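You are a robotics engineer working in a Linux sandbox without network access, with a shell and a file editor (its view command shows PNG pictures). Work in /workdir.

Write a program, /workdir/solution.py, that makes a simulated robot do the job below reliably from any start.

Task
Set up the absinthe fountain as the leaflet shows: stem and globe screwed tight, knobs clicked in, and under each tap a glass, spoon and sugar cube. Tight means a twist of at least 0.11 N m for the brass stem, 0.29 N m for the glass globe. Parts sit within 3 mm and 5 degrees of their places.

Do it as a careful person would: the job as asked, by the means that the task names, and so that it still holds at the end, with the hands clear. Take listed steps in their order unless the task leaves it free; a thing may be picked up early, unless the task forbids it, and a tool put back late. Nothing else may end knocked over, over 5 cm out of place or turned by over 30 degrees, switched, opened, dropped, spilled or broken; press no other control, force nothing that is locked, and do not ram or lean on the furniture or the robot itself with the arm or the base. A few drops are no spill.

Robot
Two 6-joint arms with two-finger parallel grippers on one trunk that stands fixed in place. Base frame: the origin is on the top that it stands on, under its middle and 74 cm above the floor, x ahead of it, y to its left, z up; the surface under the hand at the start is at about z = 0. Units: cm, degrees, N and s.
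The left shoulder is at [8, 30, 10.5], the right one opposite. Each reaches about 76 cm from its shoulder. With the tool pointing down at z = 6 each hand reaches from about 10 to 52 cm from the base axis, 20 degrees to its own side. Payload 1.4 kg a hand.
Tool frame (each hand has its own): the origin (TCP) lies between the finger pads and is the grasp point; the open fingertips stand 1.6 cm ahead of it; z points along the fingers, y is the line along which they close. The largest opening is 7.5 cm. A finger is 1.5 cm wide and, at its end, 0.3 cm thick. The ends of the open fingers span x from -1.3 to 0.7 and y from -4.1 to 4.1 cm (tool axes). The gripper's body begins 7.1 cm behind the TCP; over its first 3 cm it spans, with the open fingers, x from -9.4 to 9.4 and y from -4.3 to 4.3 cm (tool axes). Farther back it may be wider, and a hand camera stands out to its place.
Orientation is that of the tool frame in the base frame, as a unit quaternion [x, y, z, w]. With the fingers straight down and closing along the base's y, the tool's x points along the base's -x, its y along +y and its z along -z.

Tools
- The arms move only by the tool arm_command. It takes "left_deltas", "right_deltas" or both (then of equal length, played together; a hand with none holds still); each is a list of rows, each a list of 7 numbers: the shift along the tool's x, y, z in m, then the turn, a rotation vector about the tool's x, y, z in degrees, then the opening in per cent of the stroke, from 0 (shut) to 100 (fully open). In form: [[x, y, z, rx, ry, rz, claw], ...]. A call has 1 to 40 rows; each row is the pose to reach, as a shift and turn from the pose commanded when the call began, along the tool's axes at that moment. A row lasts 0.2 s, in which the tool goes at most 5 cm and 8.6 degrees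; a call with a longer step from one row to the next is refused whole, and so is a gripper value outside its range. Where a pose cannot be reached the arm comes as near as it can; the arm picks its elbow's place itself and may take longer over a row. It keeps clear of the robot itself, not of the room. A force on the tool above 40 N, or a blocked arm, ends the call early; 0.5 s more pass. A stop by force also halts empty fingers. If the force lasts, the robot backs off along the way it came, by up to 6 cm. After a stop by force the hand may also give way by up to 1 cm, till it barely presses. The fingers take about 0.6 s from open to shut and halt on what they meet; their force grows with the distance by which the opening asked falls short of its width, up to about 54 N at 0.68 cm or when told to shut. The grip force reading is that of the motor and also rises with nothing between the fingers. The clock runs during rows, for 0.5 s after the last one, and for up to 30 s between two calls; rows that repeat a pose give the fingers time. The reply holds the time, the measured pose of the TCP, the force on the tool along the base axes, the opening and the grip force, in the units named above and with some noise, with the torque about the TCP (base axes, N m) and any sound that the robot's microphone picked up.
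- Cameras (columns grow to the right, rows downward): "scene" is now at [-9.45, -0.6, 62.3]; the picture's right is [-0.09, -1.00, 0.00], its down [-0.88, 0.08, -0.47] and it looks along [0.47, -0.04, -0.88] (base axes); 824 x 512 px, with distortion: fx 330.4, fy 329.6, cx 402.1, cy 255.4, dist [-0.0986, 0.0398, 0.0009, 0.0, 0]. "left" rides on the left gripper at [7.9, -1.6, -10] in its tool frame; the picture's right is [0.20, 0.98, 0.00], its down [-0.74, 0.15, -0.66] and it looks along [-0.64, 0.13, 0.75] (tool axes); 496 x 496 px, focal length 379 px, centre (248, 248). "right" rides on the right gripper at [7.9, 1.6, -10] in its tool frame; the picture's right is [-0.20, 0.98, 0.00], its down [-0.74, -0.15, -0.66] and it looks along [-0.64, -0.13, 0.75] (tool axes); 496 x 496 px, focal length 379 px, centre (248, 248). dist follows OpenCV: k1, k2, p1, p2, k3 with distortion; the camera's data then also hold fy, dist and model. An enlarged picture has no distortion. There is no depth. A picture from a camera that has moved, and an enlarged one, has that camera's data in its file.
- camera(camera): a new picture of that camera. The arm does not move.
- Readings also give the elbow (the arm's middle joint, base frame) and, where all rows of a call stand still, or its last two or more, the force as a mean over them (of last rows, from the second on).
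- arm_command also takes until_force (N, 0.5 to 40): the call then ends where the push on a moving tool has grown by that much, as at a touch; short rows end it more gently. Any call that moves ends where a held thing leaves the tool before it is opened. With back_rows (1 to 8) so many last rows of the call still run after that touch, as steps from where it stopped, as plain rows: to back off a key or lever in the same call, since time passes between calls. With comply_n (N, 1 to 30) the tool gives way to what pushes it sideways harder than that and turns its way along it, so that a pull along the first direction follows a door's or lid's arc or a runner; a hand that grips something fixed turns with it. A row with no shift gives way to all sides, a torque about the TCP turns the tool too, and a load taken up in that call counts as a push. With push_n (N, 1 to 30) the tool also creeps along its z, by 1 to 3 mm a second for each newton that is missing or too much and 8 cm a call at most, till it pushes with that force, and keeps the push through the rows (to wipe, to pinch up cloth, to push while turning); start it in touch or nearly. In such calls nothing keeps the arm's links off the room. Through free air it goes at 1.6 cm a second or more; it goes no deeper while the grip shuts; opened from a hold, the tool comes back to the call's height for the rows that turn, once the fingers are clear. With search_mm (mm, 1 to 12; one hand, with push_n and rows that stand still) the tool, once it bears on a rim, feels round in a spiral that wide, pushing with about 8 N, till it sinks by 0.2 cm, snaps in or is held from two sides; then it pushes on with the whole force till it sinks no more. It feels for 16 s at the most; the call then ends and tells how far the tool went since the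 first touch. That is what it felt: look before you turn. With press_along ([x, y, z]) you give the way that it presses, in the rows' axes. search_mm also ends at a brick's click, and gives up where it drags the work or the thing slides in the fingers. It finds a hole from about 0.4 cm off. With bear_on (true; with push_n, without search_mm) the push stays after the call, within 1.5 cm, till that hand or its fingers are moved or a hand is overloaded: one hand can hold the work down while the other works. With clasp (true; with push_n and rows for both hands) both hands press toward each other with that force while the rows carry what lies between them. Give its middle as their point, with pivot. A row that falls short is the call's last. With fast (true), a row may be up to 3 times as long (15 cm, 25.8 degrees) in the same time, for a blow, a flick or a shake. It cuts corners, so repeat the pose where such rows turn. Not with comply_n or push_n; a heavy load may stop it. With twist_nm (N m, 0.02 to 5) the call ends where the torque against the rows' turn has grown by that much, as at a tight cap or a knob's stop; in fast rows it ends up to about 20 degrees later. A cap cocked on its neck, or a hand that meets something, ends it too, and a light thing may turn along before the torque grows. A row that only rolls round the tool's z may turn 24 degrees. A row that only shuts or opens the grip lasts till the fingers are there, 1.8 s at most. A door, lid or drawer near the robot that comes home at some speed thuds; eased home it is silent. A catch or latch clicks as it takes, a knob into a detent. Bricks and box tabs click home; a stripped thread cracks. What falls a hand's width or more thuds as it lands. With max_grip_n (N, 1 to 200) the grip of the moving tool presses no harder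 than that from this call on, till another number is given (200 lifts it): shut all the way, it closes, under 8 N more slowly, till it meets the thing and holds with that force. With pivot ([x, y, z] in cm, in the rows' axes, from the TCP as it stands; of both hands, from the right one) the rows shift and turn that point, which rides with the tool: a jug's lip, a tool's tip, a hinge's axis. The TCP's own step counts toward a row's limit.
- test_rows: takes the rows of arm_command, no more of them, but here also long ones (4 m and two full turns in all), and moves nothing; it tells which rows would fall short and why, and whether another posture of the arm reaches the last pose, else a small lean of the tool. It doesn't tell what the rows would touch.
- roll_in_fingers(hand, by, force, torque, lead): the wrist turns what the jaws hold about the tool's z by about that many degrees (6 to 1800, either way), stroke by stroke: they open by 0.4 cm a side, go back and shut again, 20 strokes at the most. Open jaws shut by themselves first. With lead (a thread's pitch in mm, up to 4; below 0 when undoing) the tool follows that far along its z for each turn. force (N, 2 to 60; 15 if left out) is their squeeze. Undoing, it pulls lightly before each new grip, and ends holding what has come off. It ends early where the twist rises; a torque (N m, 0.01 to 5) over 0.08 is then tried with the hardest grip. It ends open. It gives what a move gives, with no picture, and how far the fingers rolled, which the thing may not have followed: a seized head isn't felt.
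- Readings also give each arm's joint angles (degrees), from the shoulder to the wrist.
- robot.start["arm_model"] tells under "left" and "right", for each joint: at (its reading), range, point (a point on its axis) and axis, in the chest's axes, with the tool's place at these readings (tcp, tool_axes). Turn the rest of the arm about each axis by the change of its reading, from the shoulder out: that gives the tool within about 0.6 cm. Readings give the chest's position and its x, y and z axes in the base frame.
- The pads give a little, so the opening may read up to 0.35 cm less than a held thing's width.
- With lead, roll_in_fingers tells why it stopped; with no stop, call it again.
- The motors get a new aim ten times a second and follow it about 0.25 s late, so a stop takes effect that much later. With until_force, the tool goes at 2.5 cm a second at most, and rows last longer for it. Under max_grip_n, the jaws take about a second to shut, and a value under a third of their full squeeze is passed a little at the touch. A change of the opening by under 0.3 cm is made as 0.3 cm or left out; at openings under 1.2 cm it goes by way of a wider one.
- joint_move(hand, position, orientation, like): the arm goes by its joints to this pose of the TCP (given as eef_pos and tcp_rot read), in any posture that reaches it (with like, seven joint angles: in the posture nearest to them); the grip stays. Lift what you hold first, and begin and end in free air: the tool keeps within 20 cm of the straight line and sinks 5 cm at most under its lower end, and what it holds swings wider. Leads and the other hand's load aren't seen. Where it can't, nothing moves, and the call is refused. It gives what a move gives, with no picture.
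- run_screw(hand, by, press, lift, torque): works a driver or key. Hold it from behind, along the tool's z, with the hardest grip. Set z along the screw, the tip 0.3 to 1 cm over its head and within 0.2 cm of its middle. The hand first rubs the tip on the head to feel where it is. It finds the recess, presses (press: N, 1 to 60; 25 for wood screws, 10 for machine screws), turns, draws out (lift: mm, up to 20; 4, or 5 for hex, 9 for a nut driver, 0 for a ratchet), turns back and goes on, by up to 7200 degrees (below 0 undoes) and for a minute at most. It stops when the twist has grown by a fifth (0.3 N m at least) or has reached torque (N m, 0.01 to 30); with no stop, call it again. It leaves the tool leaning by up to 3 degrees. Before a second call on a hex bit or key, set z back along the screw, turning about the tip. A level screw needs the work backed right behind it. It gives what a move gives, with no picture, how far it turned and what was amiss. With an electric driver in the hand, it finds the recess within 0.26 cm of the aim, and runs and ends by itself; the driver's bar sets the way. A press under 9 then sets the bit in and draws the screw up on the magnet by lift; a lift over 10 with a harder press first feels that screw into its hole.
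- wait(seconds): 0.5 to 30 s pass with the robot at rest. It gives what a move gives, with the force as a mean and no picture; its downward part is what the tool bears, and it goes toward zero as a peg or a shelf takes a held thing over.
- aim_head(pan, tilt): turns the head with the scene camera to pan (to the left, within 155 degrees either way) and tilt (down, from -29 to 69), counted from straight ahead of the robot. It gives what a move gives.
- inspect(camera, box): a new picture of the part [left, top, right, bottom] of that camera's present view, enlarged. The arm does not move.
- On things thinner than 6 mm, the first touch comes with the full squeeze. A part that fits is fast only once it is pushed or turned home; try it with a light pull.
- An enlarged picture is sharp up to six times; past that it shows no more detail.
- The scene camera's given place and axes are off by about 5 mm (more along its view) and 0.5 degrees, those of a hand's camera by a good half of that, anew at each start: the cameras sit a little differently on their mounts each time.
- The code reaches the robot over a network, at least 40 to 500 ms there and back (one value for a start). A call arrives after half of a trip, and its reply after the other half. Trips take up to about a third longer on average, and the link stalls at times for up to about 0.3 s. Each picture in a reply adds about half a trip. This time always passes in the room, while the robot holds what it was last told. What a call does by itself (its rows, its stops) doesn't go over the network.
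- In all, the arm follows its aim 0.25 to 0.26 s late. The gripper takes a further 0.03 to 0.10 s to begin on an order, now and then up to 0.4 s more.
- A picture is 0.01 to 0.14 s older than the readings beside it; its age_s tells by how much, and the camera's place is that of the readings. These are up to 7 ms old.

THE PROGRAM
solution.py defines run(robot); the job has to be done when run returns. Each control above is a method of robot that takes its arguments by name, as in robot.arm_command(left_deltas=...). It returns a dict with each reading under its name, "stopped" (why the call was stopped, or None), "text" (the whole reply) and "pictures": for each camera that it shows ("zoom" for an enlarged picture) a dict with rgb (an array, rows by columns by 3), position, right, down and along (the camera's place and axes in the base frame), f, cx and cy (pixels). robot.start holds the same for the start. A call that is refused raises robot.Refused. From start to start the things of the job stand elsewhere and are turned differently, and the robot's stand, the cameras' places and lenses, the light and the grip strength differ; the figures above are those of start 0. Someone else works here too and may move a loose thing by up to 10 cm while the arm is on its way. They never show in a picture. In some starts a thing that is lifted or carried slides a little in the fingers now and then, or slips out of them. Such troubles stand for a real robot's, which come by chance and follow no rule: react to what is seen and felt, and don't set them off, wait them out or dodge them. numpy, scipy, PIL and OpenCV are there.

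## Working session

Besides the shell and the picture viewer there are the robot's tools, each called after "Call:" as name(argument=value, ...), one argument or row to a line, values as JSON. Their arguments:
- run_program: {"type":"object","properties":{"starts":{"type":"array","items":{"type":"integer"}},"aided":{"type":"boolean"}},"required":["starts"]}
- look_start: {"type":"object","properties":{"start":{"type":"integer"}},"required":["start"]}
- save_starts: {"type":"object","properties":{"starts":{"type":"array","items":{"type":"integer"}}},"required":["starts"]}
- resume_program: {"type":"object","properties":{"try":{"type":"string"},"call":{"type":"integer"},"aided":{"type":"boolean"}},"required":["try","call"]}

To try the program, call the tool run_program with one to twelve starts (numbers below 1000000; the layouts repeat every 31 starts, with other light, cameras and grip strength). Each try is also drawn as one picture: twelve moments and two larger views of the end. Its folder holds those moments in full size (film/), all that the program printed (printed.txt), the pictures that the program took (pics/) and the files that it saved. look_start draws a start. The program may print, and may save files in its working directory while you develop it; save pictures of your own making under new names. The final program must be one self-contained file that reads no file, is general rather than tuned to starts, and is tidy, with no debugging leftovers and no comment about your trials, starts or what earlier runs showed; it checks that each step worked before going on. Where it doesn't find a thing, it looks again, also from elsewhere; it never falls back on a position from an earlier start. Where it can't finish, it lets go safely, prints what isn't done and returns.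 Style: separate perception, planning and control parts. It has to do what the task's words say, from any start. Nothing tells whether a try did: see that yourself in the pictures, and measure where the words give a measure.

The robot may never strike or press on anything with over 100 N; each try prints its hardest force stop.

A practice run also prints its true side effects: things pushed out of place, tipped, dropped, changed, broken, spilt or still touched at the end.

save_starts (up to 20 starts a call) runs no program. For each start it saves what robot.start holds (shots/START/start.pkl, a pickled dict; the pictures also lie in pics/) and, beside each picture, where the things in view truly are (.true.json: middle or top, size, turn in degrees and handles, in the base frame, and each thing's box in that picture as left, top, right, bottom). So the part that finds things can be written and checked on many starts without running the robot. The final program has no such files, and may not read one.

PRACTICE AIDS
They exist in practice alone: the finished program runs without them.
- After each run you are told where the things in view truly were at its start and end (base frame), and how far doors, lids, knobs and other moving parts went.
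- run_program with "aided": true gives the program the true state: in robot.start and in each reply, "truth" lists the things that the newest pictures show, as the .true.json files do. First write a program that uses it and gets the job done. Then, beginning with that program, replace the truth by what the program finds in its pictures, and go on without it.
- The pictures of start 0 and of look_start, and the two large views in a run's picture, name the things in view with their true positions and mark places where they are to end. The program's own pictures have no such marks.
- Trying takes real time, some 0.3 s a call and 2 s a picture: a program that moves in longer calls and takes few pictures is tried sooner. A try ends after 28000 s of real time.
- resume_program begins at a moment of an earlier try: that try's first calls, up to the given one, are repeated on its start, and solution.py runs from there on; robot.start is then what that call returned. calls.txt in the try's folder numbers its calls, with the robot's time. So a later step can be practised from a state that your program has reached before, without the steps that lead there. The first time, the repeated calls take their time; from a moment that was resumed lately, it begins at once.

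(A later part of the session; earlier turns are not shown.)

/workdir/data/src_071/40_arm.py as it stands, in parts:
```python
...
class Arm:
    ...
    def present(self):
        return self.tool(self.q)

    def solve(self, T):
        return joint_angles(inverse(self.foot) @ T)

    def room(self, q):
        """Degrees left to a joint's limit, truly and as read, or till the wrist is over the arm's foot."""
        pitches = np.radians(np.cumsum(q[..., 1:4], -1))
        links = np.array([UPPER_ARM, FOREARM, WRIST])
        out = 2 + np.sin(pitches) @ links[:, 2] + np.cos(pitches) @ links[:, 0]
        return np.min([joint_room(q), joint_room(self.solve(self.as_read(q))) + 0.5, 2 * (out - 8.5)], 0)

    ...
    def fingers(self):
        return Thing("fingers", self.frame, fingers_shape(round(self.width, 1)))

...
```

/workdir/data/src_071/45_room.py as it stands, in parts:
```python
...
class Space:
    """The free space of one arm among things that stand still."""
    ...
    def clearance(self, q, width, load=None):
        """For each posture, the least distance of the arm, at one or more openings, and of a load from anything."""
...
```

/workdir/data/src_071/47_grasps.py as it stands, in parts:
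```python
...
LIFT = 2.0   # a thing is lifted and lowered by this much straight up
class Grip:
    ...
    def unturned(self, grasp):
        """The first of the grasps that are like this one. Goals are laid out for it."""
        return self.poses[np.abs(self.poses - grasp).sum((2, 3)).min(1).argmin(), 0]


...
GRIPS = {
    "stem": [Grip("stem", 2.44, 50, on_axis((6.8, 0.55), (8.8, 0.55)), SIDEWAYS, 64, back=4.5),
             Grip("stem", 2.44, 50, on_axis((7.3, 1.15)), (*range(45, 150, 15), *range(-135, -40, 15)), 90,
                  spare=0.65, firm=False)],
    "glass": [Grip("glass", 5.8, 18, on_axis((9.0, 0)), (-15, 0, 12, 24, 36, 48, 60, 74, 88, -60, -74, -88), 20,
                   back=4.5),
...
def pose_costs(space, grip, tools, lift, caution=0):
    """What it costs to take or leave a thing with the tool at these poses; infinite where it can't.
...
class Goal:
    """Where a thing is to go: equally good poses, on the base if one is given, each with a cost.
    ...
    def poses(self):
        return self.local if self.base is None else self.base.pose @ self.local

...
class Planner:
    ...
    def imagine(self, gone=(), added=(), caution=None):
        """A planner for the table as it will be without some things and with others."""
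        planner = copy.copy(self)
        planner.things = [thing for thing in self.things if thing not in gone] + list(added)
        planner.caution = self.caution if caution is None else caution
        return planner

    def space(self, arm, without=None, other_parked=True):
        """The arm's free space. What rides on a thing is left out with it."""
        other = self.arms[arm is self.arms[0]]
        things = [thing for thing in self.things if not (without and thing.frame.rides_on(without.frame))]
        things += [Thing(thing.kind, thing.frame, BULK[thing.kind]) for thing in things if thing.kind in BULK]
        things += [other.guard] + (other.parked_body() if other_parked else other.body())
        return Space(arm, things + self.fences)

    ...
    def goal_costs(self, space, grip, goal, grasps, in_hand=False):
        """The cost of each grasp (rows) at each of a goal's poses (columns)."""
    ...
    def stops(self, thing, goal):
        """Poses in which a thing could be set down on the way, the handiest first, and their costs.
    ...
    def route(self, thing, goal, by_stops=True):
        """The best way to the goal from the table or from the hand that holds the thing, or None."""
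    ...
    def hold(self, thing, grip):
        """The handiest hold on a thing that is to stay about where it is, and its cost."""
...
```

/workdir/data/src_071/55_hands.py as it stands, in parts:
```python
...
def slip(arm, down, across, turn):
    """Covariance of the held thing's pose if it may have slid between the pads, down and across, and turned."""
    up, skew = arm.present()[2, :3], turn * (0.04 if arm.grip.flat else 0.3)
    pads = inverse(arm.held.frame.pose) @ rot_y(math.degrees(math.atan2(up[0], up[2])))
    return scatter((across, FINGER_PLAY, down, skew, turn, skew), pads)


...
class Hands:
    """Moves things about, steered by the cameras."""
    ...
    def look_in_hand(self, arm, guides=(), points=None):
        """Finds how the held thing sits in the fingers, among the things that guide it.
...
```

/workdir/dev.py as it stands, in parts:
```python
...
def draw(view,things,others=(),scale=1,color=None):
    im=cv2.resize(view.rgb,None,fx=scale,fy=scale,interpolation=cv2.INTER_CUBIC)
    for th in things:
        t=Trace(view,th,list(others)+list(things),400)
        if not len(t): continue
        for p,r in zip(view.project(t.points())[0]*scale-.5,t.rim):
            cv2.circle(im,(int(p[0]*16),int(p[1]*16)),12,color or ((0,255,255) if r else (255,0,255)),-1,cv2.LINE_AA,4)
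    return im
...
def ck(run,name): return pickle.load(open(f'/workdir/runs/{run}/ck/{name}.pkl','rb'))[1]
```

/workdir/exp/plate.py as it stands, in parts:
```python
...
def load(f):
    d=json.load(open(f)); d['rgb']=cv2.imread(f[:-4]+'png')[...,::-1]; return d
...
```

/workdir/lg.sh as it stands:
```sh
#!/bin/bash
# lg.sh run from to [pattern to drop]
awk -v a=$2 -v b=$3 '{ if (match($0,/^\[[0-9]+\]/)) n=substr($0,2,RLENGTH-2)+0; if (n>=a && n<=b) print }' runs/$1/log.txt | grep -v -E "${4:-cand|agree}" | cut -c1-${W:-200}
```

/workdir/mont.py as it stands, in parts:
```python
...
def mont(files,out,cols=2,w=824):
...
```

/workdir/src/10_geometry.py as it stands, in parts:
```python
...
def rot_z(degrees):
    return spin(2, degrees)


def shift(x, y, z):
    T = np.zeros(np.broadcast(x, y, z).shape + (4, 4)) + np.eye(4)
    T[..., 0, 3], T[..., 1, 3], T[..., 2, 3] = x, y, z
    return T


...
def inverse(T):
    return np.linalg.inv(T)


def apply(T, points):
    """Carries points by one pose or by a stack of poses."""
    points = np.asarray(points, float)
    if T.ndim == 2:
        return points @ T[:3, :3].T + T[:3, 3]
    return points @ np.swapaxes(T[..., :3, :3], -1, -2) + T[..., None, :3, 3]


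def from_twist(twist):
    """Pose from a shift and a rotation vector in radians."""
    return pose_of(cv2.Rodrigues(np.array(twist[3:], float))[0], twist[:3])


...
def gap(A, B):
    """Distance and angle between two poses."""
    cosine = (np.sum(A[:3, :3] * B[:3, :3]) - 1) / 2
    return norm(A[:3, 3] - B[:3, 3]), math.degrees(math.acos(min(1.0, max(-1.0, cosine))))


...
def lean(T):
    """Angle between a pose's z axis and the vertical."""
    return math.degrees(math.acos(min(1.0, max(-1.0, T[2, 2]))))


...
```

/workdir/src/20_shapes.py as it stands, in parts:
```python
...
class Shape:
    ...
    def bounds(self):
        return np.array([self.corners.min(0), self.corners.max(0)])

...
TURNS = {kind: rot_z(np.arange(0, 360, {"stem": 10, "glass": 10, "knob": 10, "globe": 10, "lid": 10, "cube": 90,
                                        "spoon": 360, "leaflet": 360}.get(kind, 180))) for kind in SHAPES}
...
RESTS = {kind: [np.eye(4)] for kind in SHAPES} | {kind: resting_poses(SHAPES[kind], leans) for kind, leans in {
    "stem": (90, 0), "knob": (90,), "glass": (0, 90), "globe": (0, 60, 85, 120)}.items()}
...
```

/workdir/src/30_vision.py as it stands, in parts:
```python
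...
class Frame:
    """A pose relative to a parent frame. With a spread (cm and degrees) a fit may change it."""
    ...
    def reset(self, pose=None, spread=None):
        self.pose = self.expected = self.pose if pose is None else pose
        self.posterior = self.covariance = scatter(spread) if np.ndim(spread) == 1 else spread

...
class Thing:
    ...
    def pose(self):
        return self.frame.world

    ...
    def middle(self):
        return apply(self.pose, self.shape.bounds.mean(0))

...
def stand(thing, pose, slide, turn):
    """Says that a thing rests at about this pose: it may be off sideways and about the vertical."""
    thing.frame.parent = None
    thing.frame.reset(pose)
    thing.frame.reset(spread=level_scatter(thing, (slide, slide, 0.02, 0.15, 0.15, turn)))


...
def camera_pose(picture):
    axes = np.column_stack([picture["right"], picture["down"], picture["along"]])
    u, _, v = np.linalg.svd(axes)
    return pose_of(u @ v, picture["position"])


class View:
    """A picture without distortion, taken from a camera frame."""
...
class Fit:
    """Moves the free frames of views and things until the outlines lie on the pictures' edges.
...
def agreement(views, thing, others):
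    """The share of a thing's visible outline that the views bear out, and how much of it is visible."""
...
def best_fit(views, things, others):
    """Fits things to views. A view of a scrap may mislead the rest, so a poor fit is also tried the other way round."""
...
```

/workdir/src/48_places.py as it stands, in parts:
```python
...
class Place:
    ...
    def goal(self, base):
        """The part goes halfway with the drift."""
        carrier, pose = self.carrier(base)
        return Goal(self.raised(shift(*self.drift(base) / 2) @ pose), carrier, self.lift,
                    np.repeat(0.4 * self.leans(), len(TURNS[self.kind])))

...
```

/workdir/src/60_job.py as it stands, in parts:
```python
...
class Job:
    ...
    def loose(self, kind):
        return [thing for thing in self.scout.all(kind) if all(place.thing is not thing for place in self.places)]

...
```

```bash
cd /workdir; W=170 ./lg.sh 066_start135 0 250 'agree|revise|fit|ease|        |park|width' | grep -v "cand" | head -60;  W=170 ./lg.sh 066_start135 0 110 'agree' | grep "cand knob" | head -30; echo; W=170 ./lg.sh 049_start11 0 640 'agree|revise|fit|ease|        |park|width|cand' | grep knob | head -20
```

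```text
[4] == PLACE stem cpu 1
[42] look again ['crossarm', 'knob']
[48] rise left 
[48] rise right 
[64] calibrate right
[79] measure crossarm[ 12.2 -73.2   1.5]
[100] measure knob[ 23.8 -90.9   0.9]
[106] still missing []
[110] take knob[ 24.1 -91.1   0.9] right tilt 58 at [-1.   0.4  3.4]
[110] reach knob[ 24.1 -91.1   0.9] right tilt 58 at [-1.   0.4  3.4] 
[119] carry right goal[ 20.4 -73.9   0.9]
[120] set_down right goal[ 29.1 -74.6   0.9]
[120] line_up right goal[ 29.1 -74.6   0.9] 0.70  0.40
[129] lower right goal[ 29.1 -74.6   0.9] 0.03
[134] let_go right 
[140] take stem[ 32.1 -65.7   1.5] right tilt 72 at [-0.5  0.   7. ]
[140] reach stem[ 32.1 -65.7   1.5] right tilt 72 at [-0.5  0.   7. ] 
[150]       OFF [-0.23  0.37 -1.08] dq [ 0.1  0.9  0.9 -0.3  0.1  0.1] stem
[153] carry right goal[ 23.3 -50.4   4.4]
[155] line_up right goal[ 23.3 -50.4   4.4] 1.15 
[170] feel_in right goal[ 23.3 -50.4   4.4] 0.75 0.25
[173] let_go right
[175] screw stem[ 23.4 -50.4  12.3] 0.30 
[175] reach stem[ 23.4 -50.4  12.3] right tilt 44 at [-0.2  0.   9. ] 
[223] stopped: stopped in row 15 (right hand): the torque grew by the amount asked; the commanded pose is now the measured one
[226] tighten stem[ 23.4 -50.4  12.5] right tilt 44 at [-0.2  0.   9. ]  0.30
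[244] let_go right
[248]
[248] == PLACE glass cpu 121
[22]    cand knob 0.00 [ 26.3 -65.8   0.9]
[22]    cand knob 0.30 [ 23.7 -47.4   3. ]
[22]    cand knob 0.28 [ 20.6 -51.    3. ]
[22]    cand knob 0.00 [ 27.  -65.8   0.9]
[32]    cand knob 0.28 [ 20.4 -50.7   3. ]
[32]    cand knob 0.27 [ 23.9 -47.4   3. ]
[33]    cand knob 0.00 [ 30.8 -19.9   0.9]
[33]    cand knob 0.00 [ 30.8 -23.1   0.9]
[42]    cand knob 0.80 [ 13.9 -61.9   0.9]
[42]    cand knob 0.26 [ 26.  -65.9   0.9]
[42]    cand knob 0.13 [ 24.7 -65.9   0.9]
[42]    cand knob 0.28 [ 20.4 -51.    3. ]
[42]    cand knob 0.30 [ 24.  -47.9   3. ]
[46]    cand knob 0.26 [ 20.6 -51.1   3. ]
[46]    cand knob 0.31 [ 23.6 -47.4   3. ]
[46]    cand knob 0.18 [ 25.6 -65.1   0.9]
[46]    cand knob 0.22 [ 24.5 -64.9   0.9]
[48]    cand knob 0.28 [ 20.5 -51.    3. ]
[48]    cand knob 0.30 [ 23.8 -47.4   3. ]
[48]    cand knob 0.00 [ 26.1 -65.9   0.9]
[48]    cand knob 0.23 [ 25.9 -64.5   0.9]
[50]    cand knob 0.28 [ 20.5 -51.    3. ]
[50]    cand knob 0.31 [ 23.6 -47.4   3. ]
[50]    cand knob 0.00 [ 27.7 -65.4   0.9]
[50]    cand knob 0.25 [ 25.  -65.4   0.9]
[52]    cand knob 0.29 [ 20.4 -50.7   3. ]
[52]    cand knob 0.30 [ 23.8 -47.4   3. ]
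[52]    cand knob 0.00 [ 26.1 -65.9   0.9]
[52]    cand knob 0.24 [ 25.9 -64.5   0.9]
[54]    cand knob 0.00 [ 26.2 -66.1   0.7]

[40] look again ['crossarm', 'knob']
[97] measure right knob[ 24.8 -91.5   0.9]
[103] take knob[ 24.  -91.1   0.9] right tilt 58 at [-1.   0.4  3.4]
[103] reach knob[ 24.  -91.1   0.9] right tilt 58 at [-1.   0.4  3.4] 
[475] == PLACE knob cpu 135
[475] take knob[ 13.7 -61.6   0.9] right tilt 78 at [-1.2  0.2  3. ]
[475] reach knob[ 13.7 -61.6   0.9] right tilt 78 at [-1.2  0.2  3. ] 
[520] click knob[ 30.8 -50.2  19.4] 
[520] reach knob[ 30.8 -50.2  19.4] right tilt 24 at [-0.4  0.5  5.6] 
[540] == PLACE knob cpu 145
[540] take knob[ 46.  -45.    0.9] right tilt 54 at [-0.8  0.   3.3]
[540] reach knob[ 46.  -45.    0.9] right tilt 54 at [-0.8  0.   3.3] 
[543] == PLACE knob cpu 145
[543] take knob[ 46.7 -45.2   0.9] right tilt 84 at [-1.3  0.   2.8]
[543] reach knob[ 46.7 -45.2   0.9] right tilt 84 at [-1.3  0.   2.8] 
[576] take knob[ 22.  -61.    0.9] right tilt 54 at [-0.8  0.   3.3]
[576] reach knob[ 22.  -61.    0.9] right tilt 54 at [-0.8  0.   3.3] 
[623] click knob[ 15.8 -50.1  19.3] 
[623] reach knob[ 15.8 -50.1  19.3] right tilt 24 at [-0.3  0.6  5.6] 
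```

```bash
cd /workdir; ls runs/073_start166 runs/073_start166/pics | head -20; ls runs/073_start166/pics | wc -l;  sed -n 1,140p runs/073_start166/calls.txt | awk '{printf "%s:%s ", $1, $4}'; echo; tail -40 runs/073_start166/calls.txt | awk '{printf "%s:%s:%s ", $1,$2,$4}'
```

```text
runs/073_start166:
calls.txt
film
film.png
pics
printed.txt
solution.py

runs/073_start166/pics:
000_left.json
000_left.png
000_right.json
000_right.png
000_scene.json
000_scene.png
008_scene.json
008_scene.png
009_zoom.json
009_zoom.png
011_scene.json
546
1:arm_command 2:arm_command 3:arm_command 4:arm_command 5:aim_head 6:camera 7:inspect 8:aim_head 9:camera 10:inspect 11:inspect 12:inspect 13:inspect 14:inspect 15:inspect 16:inspect 17:inspect 18:inspect 19:inspect 20:inspect 21:inspect 22:inspect 23:aim_head 24:camera 25:inspect 26:inspect 27:inspect 28:inspect 29:inspect 30:inspect 31:inspect 32:inspect 33:aim_head 34:camera 35:inspect 36:inspect 37:inspect 38:inspect 39:inspect 40:inspect 41:inspect 42:inspect 43:aim_head 44:camera 45:inspect 46:inspect 47:inspect 48:inspect 49:inspect 50:inspect 51:inspect 52:inspect 53:inspect 54:inspect 55:aim_head 56:camera 57:inspect 58:inspect 59:inspect 60:inspect 61:aim_head 62:camera 63:inspect 64:inspect 65:arm_command 66:camera 67:arm_command 68:camera 69:arm_command 70:camera 71:arm_command 72:camera 73:arm_command 74:camera 75:arm_command 76:camera 77:inspect 78:inspect 79:inspect 80:arm_command 81:aim_head 82:camera 83:inspect 84:camera 85:arm_command 86:arm_command 87:inspect 88:camera 89:arm_command 90:camera 91:inspect 92:inspect 93:inspect 94:inspect 95:arm_command 96:inspect 97:camera 98:arm_command 99:inspect 100:camera 101:arm_command 102:camera 103:inspect 104:inspect 105:inspect 106:arm_command 107:camera 108:inspect 109:arm_command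 110:inspect 111:camera 112:arm_command 113:inspect 114:camera 115:inspect 116:inspect 117:inspect 118:inspect 119:arm_command 120:inspect 121:camera 122:arm_command 123:arm_command 124:arm_command 125:arm_command 126:arm_command 127:arm_command 128:arm_command 129:arm_command 130:arm_command 131:inspect 132:camera 133:arm_command 134:arm_command 135:inspect 136:camera 137:arm_command 138:arm_command 139:arm_command 140:arm_command 
598:1044.7:arm_command 599:1044.9:inspect 600:1045.1:camera 601:1076.6:arm_command 602:1076.8:inspect 603:1077.0:camera 604:1108.5:arm_command 605:1108.7:inspect 606:1108.9:camera 607:1140.6:arm_command 608:1140.7:inspect 609:1140.9:camera 610:1171.2:inspect 611:1171.4:camera 612:1201.6:inspect 613:1201.9:camera 614:1232.1:inspect 615:1232.3:camera 616:1262.5:inspect 617:1262.8:camera 618:1293.0:inspect 619:1293.3:camera 620:1322.8:inspect 621:1323.0:camera 622:1353.3:inspect 623:1353.5:camera 624:1383.7:inspect 625:1384.0:camera 626:1414.2:inspect 627:1414.4:camera 628:1444.7:inspect 629:1444.9:camera 630:1475.1:inspect 631:1475.4:camera 632:1505.6:inspect 633:1505.9:camera 634:1538.6:arm_command 635:1540.3:arm_command 636:1542.3:arm_command 637:1550.0:arm_command 
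```

```bash
cd /workdir; sed -n 545,600p runs/073_start166/calls.txt | awk '{printf "%s:%s:%s ", $1,$2,$4}'; ls runs/073_start166/pics | grep png | tail -50 | tr '\n' ' '; cat mont.py | head -20; cat runs/073_start166/printed.txt | head -5
```

```text
545:951.4:camera 546:953.7:arm_command 547:954.8:arm_command 548:954.9:inspect 549:955.1:camera 550:957.3:arm_command 551:958.3:arm_command 552:960.0:arm_command 553:961.0:arm_command 554:962.1:arm_command 555:963.1:arm_command 556:964.2:arm_command 557:965.7:arm_command 558:966.7:arm_command 559:968.2:arm_command 560:970.3:arm_command 561:974.7:arm_command 562:974.9:inspect 563:975.1:camera 564:976.9:arm_command 565:978.6:arm_command 566:979.6:arm_command 567:980.7:arm_command 568:981.7:arm_command 569:982.8:arm_command 570:984.5:arm_command 571:985.7:arm_command 572:986.8:arm_command 573:987.9:arm_command 574:989.5:arm_command 575:990.6:arm_command 576:992.3:arm_command 577:993.7:arm_command 578:995.6:arm_command 579:995.7:inspect 580:996.0:camera 581:999.5:inspect 582:1000.0:inspect 583:1005.8:arm_command 584:1005.9:inspect 585:1006.1:camera 586:1008.0:arm_command 587:1009.7:arm_command 588:1010.8:arm_command 589:1011.8:arm_command 590:1012.9:arm_command 591:1013.9:arm_command 592:1016.6:arm_command 593:1018.2:arm_command 594:1019.3:arm_command 595:1020.4:arm_command 596:1020.5:inspect 597:1020.8:camera 598:1044.7:arm_command 599:1044.9:inspect 600:1045.1:camera 575_zoom.png 576_right.png 587_zoom.png 588_right.png 591_zoom.png 592_right.png 595_zoom.png 596_right.png 609_zoom.png 610_right.png 626_zoom.png 627_right.png 628_zoom.png 629_zoom.png 632_zoom.png 633_right.png 644_zoom.png 645_right.png 647_zoom.png 648_right.png 651_zoom.png 652_right.png 654_zoom.png 655_right.png 658_zoom.png 659_right.png 660_zoom.png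 661_right.png 662_zoom.png 664_right.png 665_zoom.png 666_right.png 667_zoom.png 668_right.png 669_zoom.png 671_right.png 672_zoom.png 673_right.png 674_zoom.png 675_right.png 676_zoom.png 678_right.png 679_zoom.png 680_right.png 681_zoom.png 682_right.png 683_zoom.png 685_right.png 686_zoom.png 687_right.png import sys
from PIL import Image, ImageDraw
def mont(files,out,cols=2,w=824):
    ims=[Image.open(f).convert('RGB') if isinstance(f,str) else Image.fromarray(f) for f in files]
    ims=[i.resize((w,int(i.height*w/i.width)),Image.LANCZOS) if i.width!=w else i for i in ims]
    h=max(i.height for i in ims); rows=(len(ims)+cols-1)//cols
    M=Image.new('RGB',(cols*w,rows*h))
    for k,i in enumerate(ims):
        M.paste(i,((k%cols)*w,(k//cols)*h))
        ImageDraw.Draw(M).text(((k%cols)*w+3,(k//cols)*h+3),files[k].split('/')[-1][:-4] if isinstance(files[k],str) else str(k),fill=(255,255,0))
    M.save(out)
if __name__=='__main__':
    mont(sys.argv[4:],sys.argv[1],int(sys.argv[2]),int(sys.argv[3]))
Setback: the cube is not quite in its place
Setback: no way was found to bring the knob to its place
Setback: no way was found to bring the knob to its place
Setback: no way was found to bring the knob to its place
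Setback: no way was found to bring the knob to its place
```

```bash
cd /workdir/runs/073_start166/pics; python /workdir/mont.py /workdir/t.png 4 400 628_zoom.png 632_zoom.png 633_right.png 644_zoom.png 645_right.png 648_right.png 652_right.png 655_right.png 658_zoom.png 659_right.png 686_zoom.png 687_right.png; for f in 633 645 648 652 655 659 687; do python -c "
import json;d=json.load(open('${f}_right.json'));print($f,[ (k,[round(x,2) for x in d[k]]) for k in ('position','along')])"; done
```

```text
633 [('position', [21.74, -73.99, 6.16]), ('along', [0.14, -0.98, -0.15])]
645 [('position', [21.29, -77.13, 6.71]), ('along', [0.2, -0.97, -0.13])]
648 [('position', [21.43, -77.19, 10.36]), ('along', [0.19, -0.98, -0.11])]
652 [('position', [21.5, -77.28, 11.24]), ('along', [0.2, -0.98, -0.1])]
655 [('position', [21.49, -77.22, 11.98]), ('along', [0.19, -0.98, -0.11])]
659 [('position', [21.45, -77.17, 12.36]), ('along', [0.2, -0.97, -0.11])]
687 [('position', [21.49, -77.17, 12.38]), ('along', [0.19, -0.97, -0.11])]
```

View /workdir/t.png

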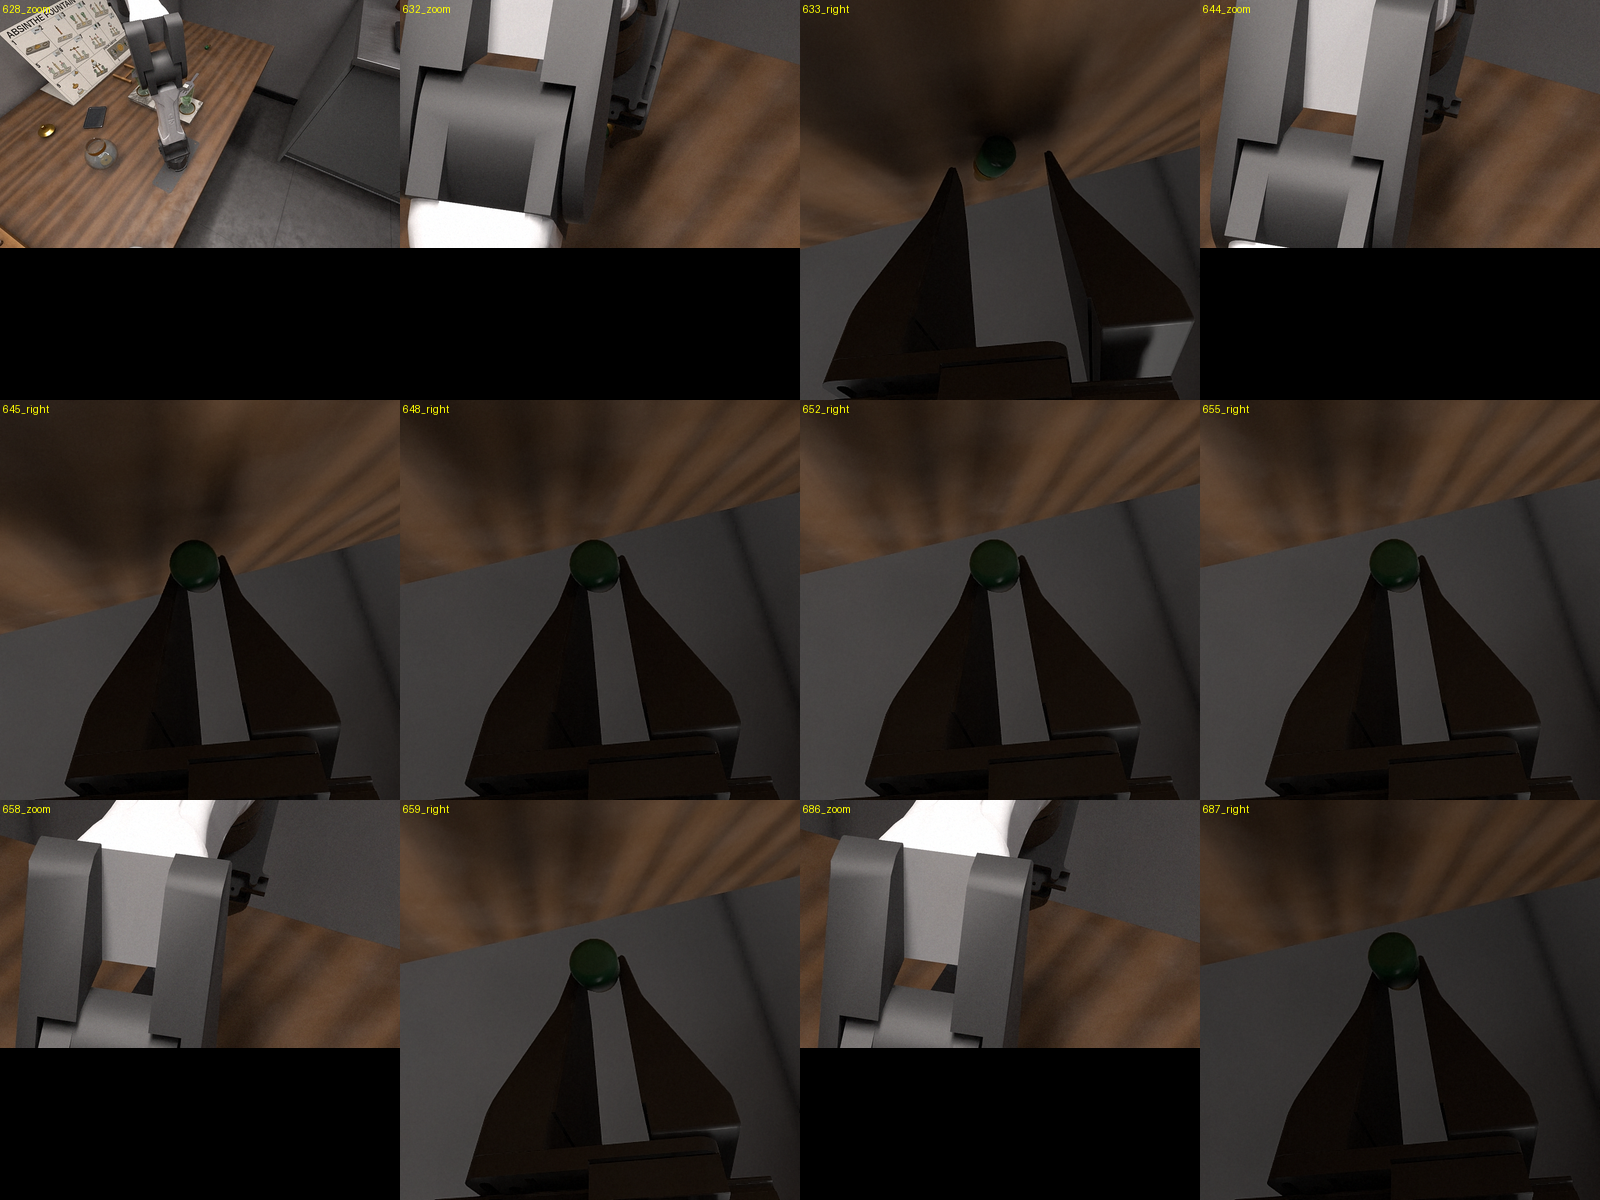

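```bash
cd /workdir; cat > exp/k166.py <<'E'
from dev import *
import json
J=ck('066_start135','0639'); P=J.planner; arm=J.rig.arms[1]
k=J.loose('knob')[0]; print(k.pose, P.table.shape, P.table[:,1].min())
place=[p for p in J.places if p.kind=='knob' and not p.thing][0]; goal=place.goal(J.base)
for yaw in (73,):
  for flip in (0,180):
    stand(k,shift(24.1,-91.1,0)@rot_z(yaw+flip)@RESTS['knob'][0],0.1,1)
    print('axis',k.pose[:3,2])
    t=time.time(); r=P.route(k,goal); print(flip,r and (r.cost,r.hold.arm.name,GRIPS['knob'].index(r.hold.grip),180-lean(r.hold.grasp),r.first_stop is goal,r.first_stop.pose[:3,3]),time.time()-t)
    r1=P.imagine(caution=1).route(k,goal,False); print('  direct caution 1',r1 and r1.cost)
    if r:
        T=k.pose@r.hold.grasp; q=arm.solve(T); print('  q',q,arm.room(q),'lens',(T@arm.mount)[:3,3],(T@arm.mount)[:3,2])
d=json.load(open('runs/073_start166/pics/645_right.json')); print(d)
E
./py exp/k166.py
```

```text
[[ -0.    -0.87   0.5   29.1 ]
 [ -0.01   0.5    0.87 -74.56]
 [ -1.     0.    -0.01   0.89]
 [  0.     0.     0.     1.  ]] (172, 2) -89.0
axis [ 0.29  0.96 -0.01]
0 None 0.12746691703796387
  direct caution 1 None
axis [-0.29 -0.96 -0.01]
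180 None 0.09732651710510254
  direct caution 1 None
{'position': [21.29, -77.13, 6.71], 'right': [0.9593, 0.1632, 0.2305], 'down': [-0.2022, -0.1731, 0.9639], 'along': [0.1972, -0.9713, -0.1331], 'f': 378.9, 'cx': 248.0, 'cy': 248.0, 'age_s': 0.03}
```

```bash
cd /workdir; cat > exp/k166.py <<'E'
from dev import *
import json
J=ck('066_start135','0639'); P=J.planner; arm=J.rig.arms[1]
k=J.loose('knob')[0]
place=[p for p in J.places if p.kind=='knob' and not p.thing][0]; goal=place.goal(J.base)
grip=GRIPS['knob'][0]
for pos in ((24.1,-91.1),(23.8,-90.4),(23.5,-89.5)):
    stand(k,shift(*pos,0)@rot_z(73)@RESTS['knob'][0],0.1,1)
    for c in (0,-1):
        costs=pose_costs(P.space(arm,k),grip,k.pose@grip.poses,LIFT,c)
        print(pos,c,[(round(180-lean(g[0])),g[0][:3,3].round(1).tolist(),round(x,1)) for g,x in zip(grip.poses,costs.min(1)) if np.isfinite(x)])
print('goal',[(round(180-lean(g)),round(x,1)) for g,x in zip(grip.poses[:,0],P.goal_costs(P.space(arm,k),grip,goal,grip.poses[:,0]).min(1)) if np.isfinite(x)])
costs=pose_costs(P.space(arm,k),grip,k.pose@grip.poses,LIFT,-1)+grip.costs[:,None]; i,j=np.unravel_index(costs.argmin(),costs.shape); g=grip.poses[i,j]; print('tilt',180-lean(g))
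arm.q=arm.solve(shift(0,0,2.4)@k.pose@g); arm.frame.reset(arm.present()); arm.held,arm.grip,arm.source=k,grip,k.pose; k.frame.parent=arm.frame; arm.width=1.7
for tw in ([0,0,0,0,0,0],[0,0,-.1,0,0,0],[0,0,-.2,0,0,0],[0,0,-.3,0,0,0],[0,0,0,0,4,0],[0,0,0,0,-4,0],[0,0,0,0,8,0],[0,0,0,0,-8,0],[.2,0,0,0,0,0],[-.2,0,0,0,0,0]):
    k.frame.reset(from_twist(np.array(tw)*[1,1,1,.0175,.0175,.0175])@inverse(grip.unturned(g)))
    t=time.time(); r=P.route(k,goal); st=P.stops(k,Goal(k.pose))[0][:100]; r2=P.route(k,Goal(st[:,None]@TURNS['knob']))
    print(tw,r and (round(r.cost,1),r.first_stop is goal),'aside',r2 and round(r2.cost,1),'%.1fs'%(time.time()-t))
E
./py exp/k166.py
```

```text
(24.1, -91.1) 0 []
(24.1, -91.1) -1 []
(23.8, -90.4) 0 []
(23.8, -90.4) -1 []
(23.5, -89.5) 0 []
(23.5, -89.5) -1 []
goal [(54, np.float64(3.8)), (62, np.float64(4.1)), (70, np.float64(4.6)), (78, np.float64(6.9)), (54, np.float64(3.6)), (62, np.float64(4.0)), (70, np.float64(4.8))]
tilt 54.0
[0, 0, 0, 0, 0, 0] (np.float64(3.7), True) aside 2.2 1.4s
[0, 0, -0.1, 0, 0, 0] (np.float64(3.7), True) aside 2.4 1.4s
[0, 0, -0.2, 0, 0, 0] (np.float64(3.8), True) aside 2.6 1.3s
[0, 0, -0.3, 0, 0, 0] (np.float64(3.9), True) aside 2.8 1.3s
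[0, 0, 0, 0, 4, 0] (np.float64(3.8), True) aside 2.2 1.3s
[0, 0, 0, 0, -4, 0] (np.float64(3.6), True) aside 2.2 1.3s
[0, 0, 0, 0, 8, 0] (np.float64(3.9), True) aside 2.2 1.4s
[0, 0, 0, 0, -8, 0] (np.float64(3.5), True) aside None 14.8s
[0.2, 0, 0, 0, 0, 0] (np.float64(3.6), True) aside 2.5 1.3s
[-0.2, 0, 0, 0, 0, 0] (np.float64(3.8), True) aside 2.0 1.4s
```

```bash
cd /workdir; cat > exp/k166b.py <<'E'
from dev import *
import json
J=ck('066_start135','0639'); P=J.planner; arm=J.rig.arms[1]
k=J.loose('knob')[0]; grip=GRIPS['knob'][0]
place=[p for p in J.places if p.kind=='knob' and not p.thing][0]; goal=place.goal(J.base)
print([ (t.kind,t.middle.round(0).tolist()) for t in J.things]); print([f.shape.bounds[:,:2].round().tolist() for f in P.fences])
stand(k,shift(23.8,-90.6,0)@rot_z(73)@RESTS['knob'][0],0.1,1)
for n in (633,645,659):
    d=json.load(open(f'runs/073_start166/pics/{n}_right.json')); T=camera_pose(d)@inverse(arm.mount); g=inverse(k.pose)@T
    q=arm.solve(T); print(n,'tool',T[:3,3],'z',T[:3,2],'tilt',180-lean(g),'q',q,'room',arm.room(q))
    sp=P.space(arm,k)
    for t in sp.things:
        c=Space(arm,[t]); c.things=[t]; v=c.clearance(q,1.7)[0]
        if v<3.9 and v<Space(arm,[]).clearance(q,1.7)[0]-.01: print('   ',t.kind,t.middle.round(0),v)
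sp=P.space(arm,k)
for row in grip.poses:
    T=k.pose@row; q=arm.solve(T); room=np.minimum(arm.room(q),81-abs(q[:,4])); gaps=sp.clearance(q,grip.opening); ok=room>0.5
    if ok.any(): j=np.where(ok,gaps,-99).argmax(); print(round(180-lean(row[0])),row[0][:3,3].round(1),'room',room[j].round(1),'gap',gaps[j].round(2),q[j].round())
E
./py exp/k166b.py
```

```text
[('base', [23.0, -50.0, 3.0]), ('leaflet', [64.0, -53.0, 13.0]), ('pick block', [34.0, 11.0, 3.0]), ('dish', [43.0, -31.0, 0.0]), ('globe', [26.0, -19.0, 6.0]), ('glass', [14.0, -50.0, 7.0]), ('glass', [33.0, -50.0, 7.0]), ('stem', [23.0, -50.0, 12.0]), ('lid', [54.0, -19.0, 2.0]), ('spoon', [33.0, -53.0, 12.0]), ('spoon', [14.0, -53.0, 12.0]), ('cube', [14.0, -50.0, 13.0]), ('rest', [47.0, -56.0, 1.0]), ('stand', [30.0, 35.0, 2.0]), ('block', [41.0, -73.0, 1.0]), ('cube', [33.0, -50.0, 13.0]), ('knob', [31.0, -50.0, 19.0]), ('crossarm', [23.0, -50.0, 18.0]), ('knob', [30.0, -73.0, 1.0])]
[[[71.0, -200.0], [200.0, 200.0]], [[-200.0, -200.0], [-28.0, 200.0]], [[-200.0, -200.0], [200.0, -123.0]], [[-200.0, 62.0], [200.0, 200.0]], [[14.0, -200.0], [200.0, -103.0]], [[14.0, 21.0], [200.0, 200.0]]]
633 tool [ 23.77 -86.49   3.73] z [ 0.24 -0.62 -0.74] tilt 58.61641105506011 q [-73.74  47.68  64.65  25.79  -3.17   4.33] room 36.65142929721421
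645 tool [ 24.07 -89.52   4.46] z [ 0.28 -0.62 -0.73] tilt 59.797862200626554 q [-74.9   56.62  47.03  33.89  -6.39   1.16] room 19.0265033868937
    spoon [ 14. -53.  12.] 2.5008067328279386
    crossarm [ 23. -50.  18.] 0.6853176000925938
659 tool [ 24.23 -89.62  10.44] z [ 0.29 -0.64 -0.72] tilt 58.69330968023489 q [-74.77  58.19  31.12  46.69  -6.28   1.38] room 3.121430434244889
    glass [ 14. -50.   7.] 2.4766573021226437
    spoon [ 14. -53.  12.] 2.1002160753309003
    cube [ 14. -50.  13.] 2.581302300037634
    crossarm [ 23. -50.  18.] 0.2265578006523139
54 [-0.8  0.   3.3] room 7.8 gap -3.99 [ -75.   51.  106.  -50.  -19. -108.]
62 [-0.9  0.   3.2] room 5.6 gap -3.43 [ -78.   50.  104.  -44.  -30. -110.]
70 [-1.   0.   3.1] room 2.3 gap -2.9 [ -81.   50.  100.  -36.  -40. -114.]
78 [-1.   0.   2.9] room 9.7 gap -3.75 [ -84.   57.   96.  -47.  -54. -106.]
86 [-1.   0.   2.8] room 4.3 gap -3.51 [ -86.   59.   89.  -35.  -63. -111.]
98 [-1.   0.   2.6] room 1.4 gap -4.99 [-89.  72.  76. -58. -80. -91.]
72 [1. 0. 3.] room 13.7 gap -0.83 [-82.  65.  42.  37. -25.  39.]
84 [1.  0.  2.8] room 18.1 gap -1.67 [-89.  73.  46.  12. -59.  51.]
54 [-1.   0.   3.5] room 7.8 gap -3.93 [ -75.   51.  107.  -51.  -19. -108.]
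62 [-1.1  0.   3.3] room 5.5 gap -3.36 [ -78.   50.  105.  -44.  -30. -110.]
70 [-1.2  0.   3.1] room 2.2 gap -2.83 [ -81.   50.  100.  -36.  -40. -114.]
78 [-1.3  0.   3. ] room 9.6 gap -3.71 [ -84.   57.   97.  -47.  -54. -106.]
86 [-1.3  0.   2.8] room 4.1 gap -3.47 [ -86.   58.   90.  -35.  -63. -112.]
98 [-1.3  0.   2.5] room 1.2 gap -4.99 [-89.  72.  76. -58. -80. -91.]
72 [1.2 0.  3.1] room 14.4 gap -0.67 [-83.  64.  42.  37. -25.  39.]
84 [1.3 0.  2.8] room 18.7 gap -1.6 [-89.  72.  47.  12. -59.  51.]
```

```bash
cd /workdir; cat > exp/k166c.py <<'E'
from dev import *
import json
J=ck('066_start135','0639'); P=J.planner; arm=J.rig.arms[1]
k=J.loose('knob')[0]; grip=GRIPS['knob'][1]
place=[p for p in J.places if p.kind=='knob' and not p.thing][0]; goal=place.goal(J.base)
stand(k,shift(23.8,-90.6,0)@rot_z(73)@RESTS['knob'][0],0.1,1)
def pic(n):
    d=json.load(open(f'runs/073_start166/pics/{n}_right.json')); d['rgb']=np.array(Image.open(f'runs/073_start166/pics/{n}_right.png').convert('RGB')); return d
for c in (0,-1):
    costs=pose_costs(P.space(arm,k),grip,k.pose@grip.poses,LIFT,c); print(c,[(i,round(x,1)) for i,x in enumerate(costs.min(1)) if np.isfinite(x)])
T=camera_pose(pic(645))@inverse(arm.mount); G=grip.poses.reshape(-1,4,4); g=G[np.argmin([gap(k.pose@x,T)[1] for x in G])]; print(gap(k.pose@g,T),g)
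arm.q=arm.solve(T); arm.frame.reset(arm.present()); arm.held,arm.grip,arm.source=k,grip,k.pose; k.frame.parent=arm.frame; arm.width=1.65
k.frame.reset(inverse(grip.unturned(g))); arm.seat=k.frame.pose,slip(arm,0.13,0.13,3); ims=[]
def report(tag):
    t=time.time(); st=P.stops(k,Goal(k.pose))[0][:100]; r2=P.route(k,Goal(st[:,None]@TURNS['knob']),False)
    print(tag,'axis in tool',k.frame.pose[:3,2],'mid',apply(k.frame.pose,[0,0,2.7]),'aside',r2 and round(r2.cost,1),'%.1fs'%(time.time()-t))
report('planned')
for n in (645,648,652,655,659):
    v=View(pic(n),Frame(np.eye(4),None,arm.lens),[arm.palm])
    if n==645:
        arm.lens.reset(arm.mount,(0.3,0.25)); Fit([(v,arm.fingers())]); arm.lens.reset()
    v.blockers=[arm.palm,arm.fingers()]
    class S:
        views=lambda s,a,p:[v]
        things=[k]; base=J.base
        def look(s,arm,wanted,views): return best_fit(views,wanted,[k])
    try: Hands.look_in_hand(S(),arm)
    except Setback as e: print(e)
    print(agreement([v],k,[k])); report(n); ims.append(draw(v,[k],scale=2)[250:600,320:670])
mont(ims,'t.png',5,350)
E
./py exp/k166c.py
```

```text
0 []
-1 [(22, np.float64(2.3))]
(np.float64(2.7663498415647103), 6.054289948851263) [[ 0.67 -0.15  0.72 -0.92]
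 [ 0.28 -0.85 -0.44  0.56]
 [ 0.68  0.5  -0.53  3.38]
 [ 0.    0.    0.    1.  ]]
planned axis in tool [ 0.68  0.5  -0.53] mid [ 0.   -0.    1.28] aside 1.8 1.0s
(np.float64(0.8330619929330447), 0.9765625)
645 axis in tool [ 0.53  0.22 -0.82] mid [ 1.25 -0.14  0.41] aside None 0.7s
(np.float64(0.8393419668121748), 1.0)
648 axis in tool [ 0.51  0.21 -0.83] mid [ 1.29 -0.13  0.38] aside None 1.0s
(np.float64(0.8552579600750653), 1.0)
652 axis in tool [ 0.52  0.22 -0.82] mid [ 1.3  -0.12  0.37] aside None 1.1s
(np.float64(0.8537822497313163), 1.0)
655 axis in tool [ 0.52  0.21 -0.82] mid [ 1.33 -0.12  0.34] aside None 1.0s
(np.float64(0.848907707480939), 0.9765625)
659 axis in tool [ 0.54  0.21 -0.81] mid [ 1.34 -0.13  0.34] aside None 0.8s
```

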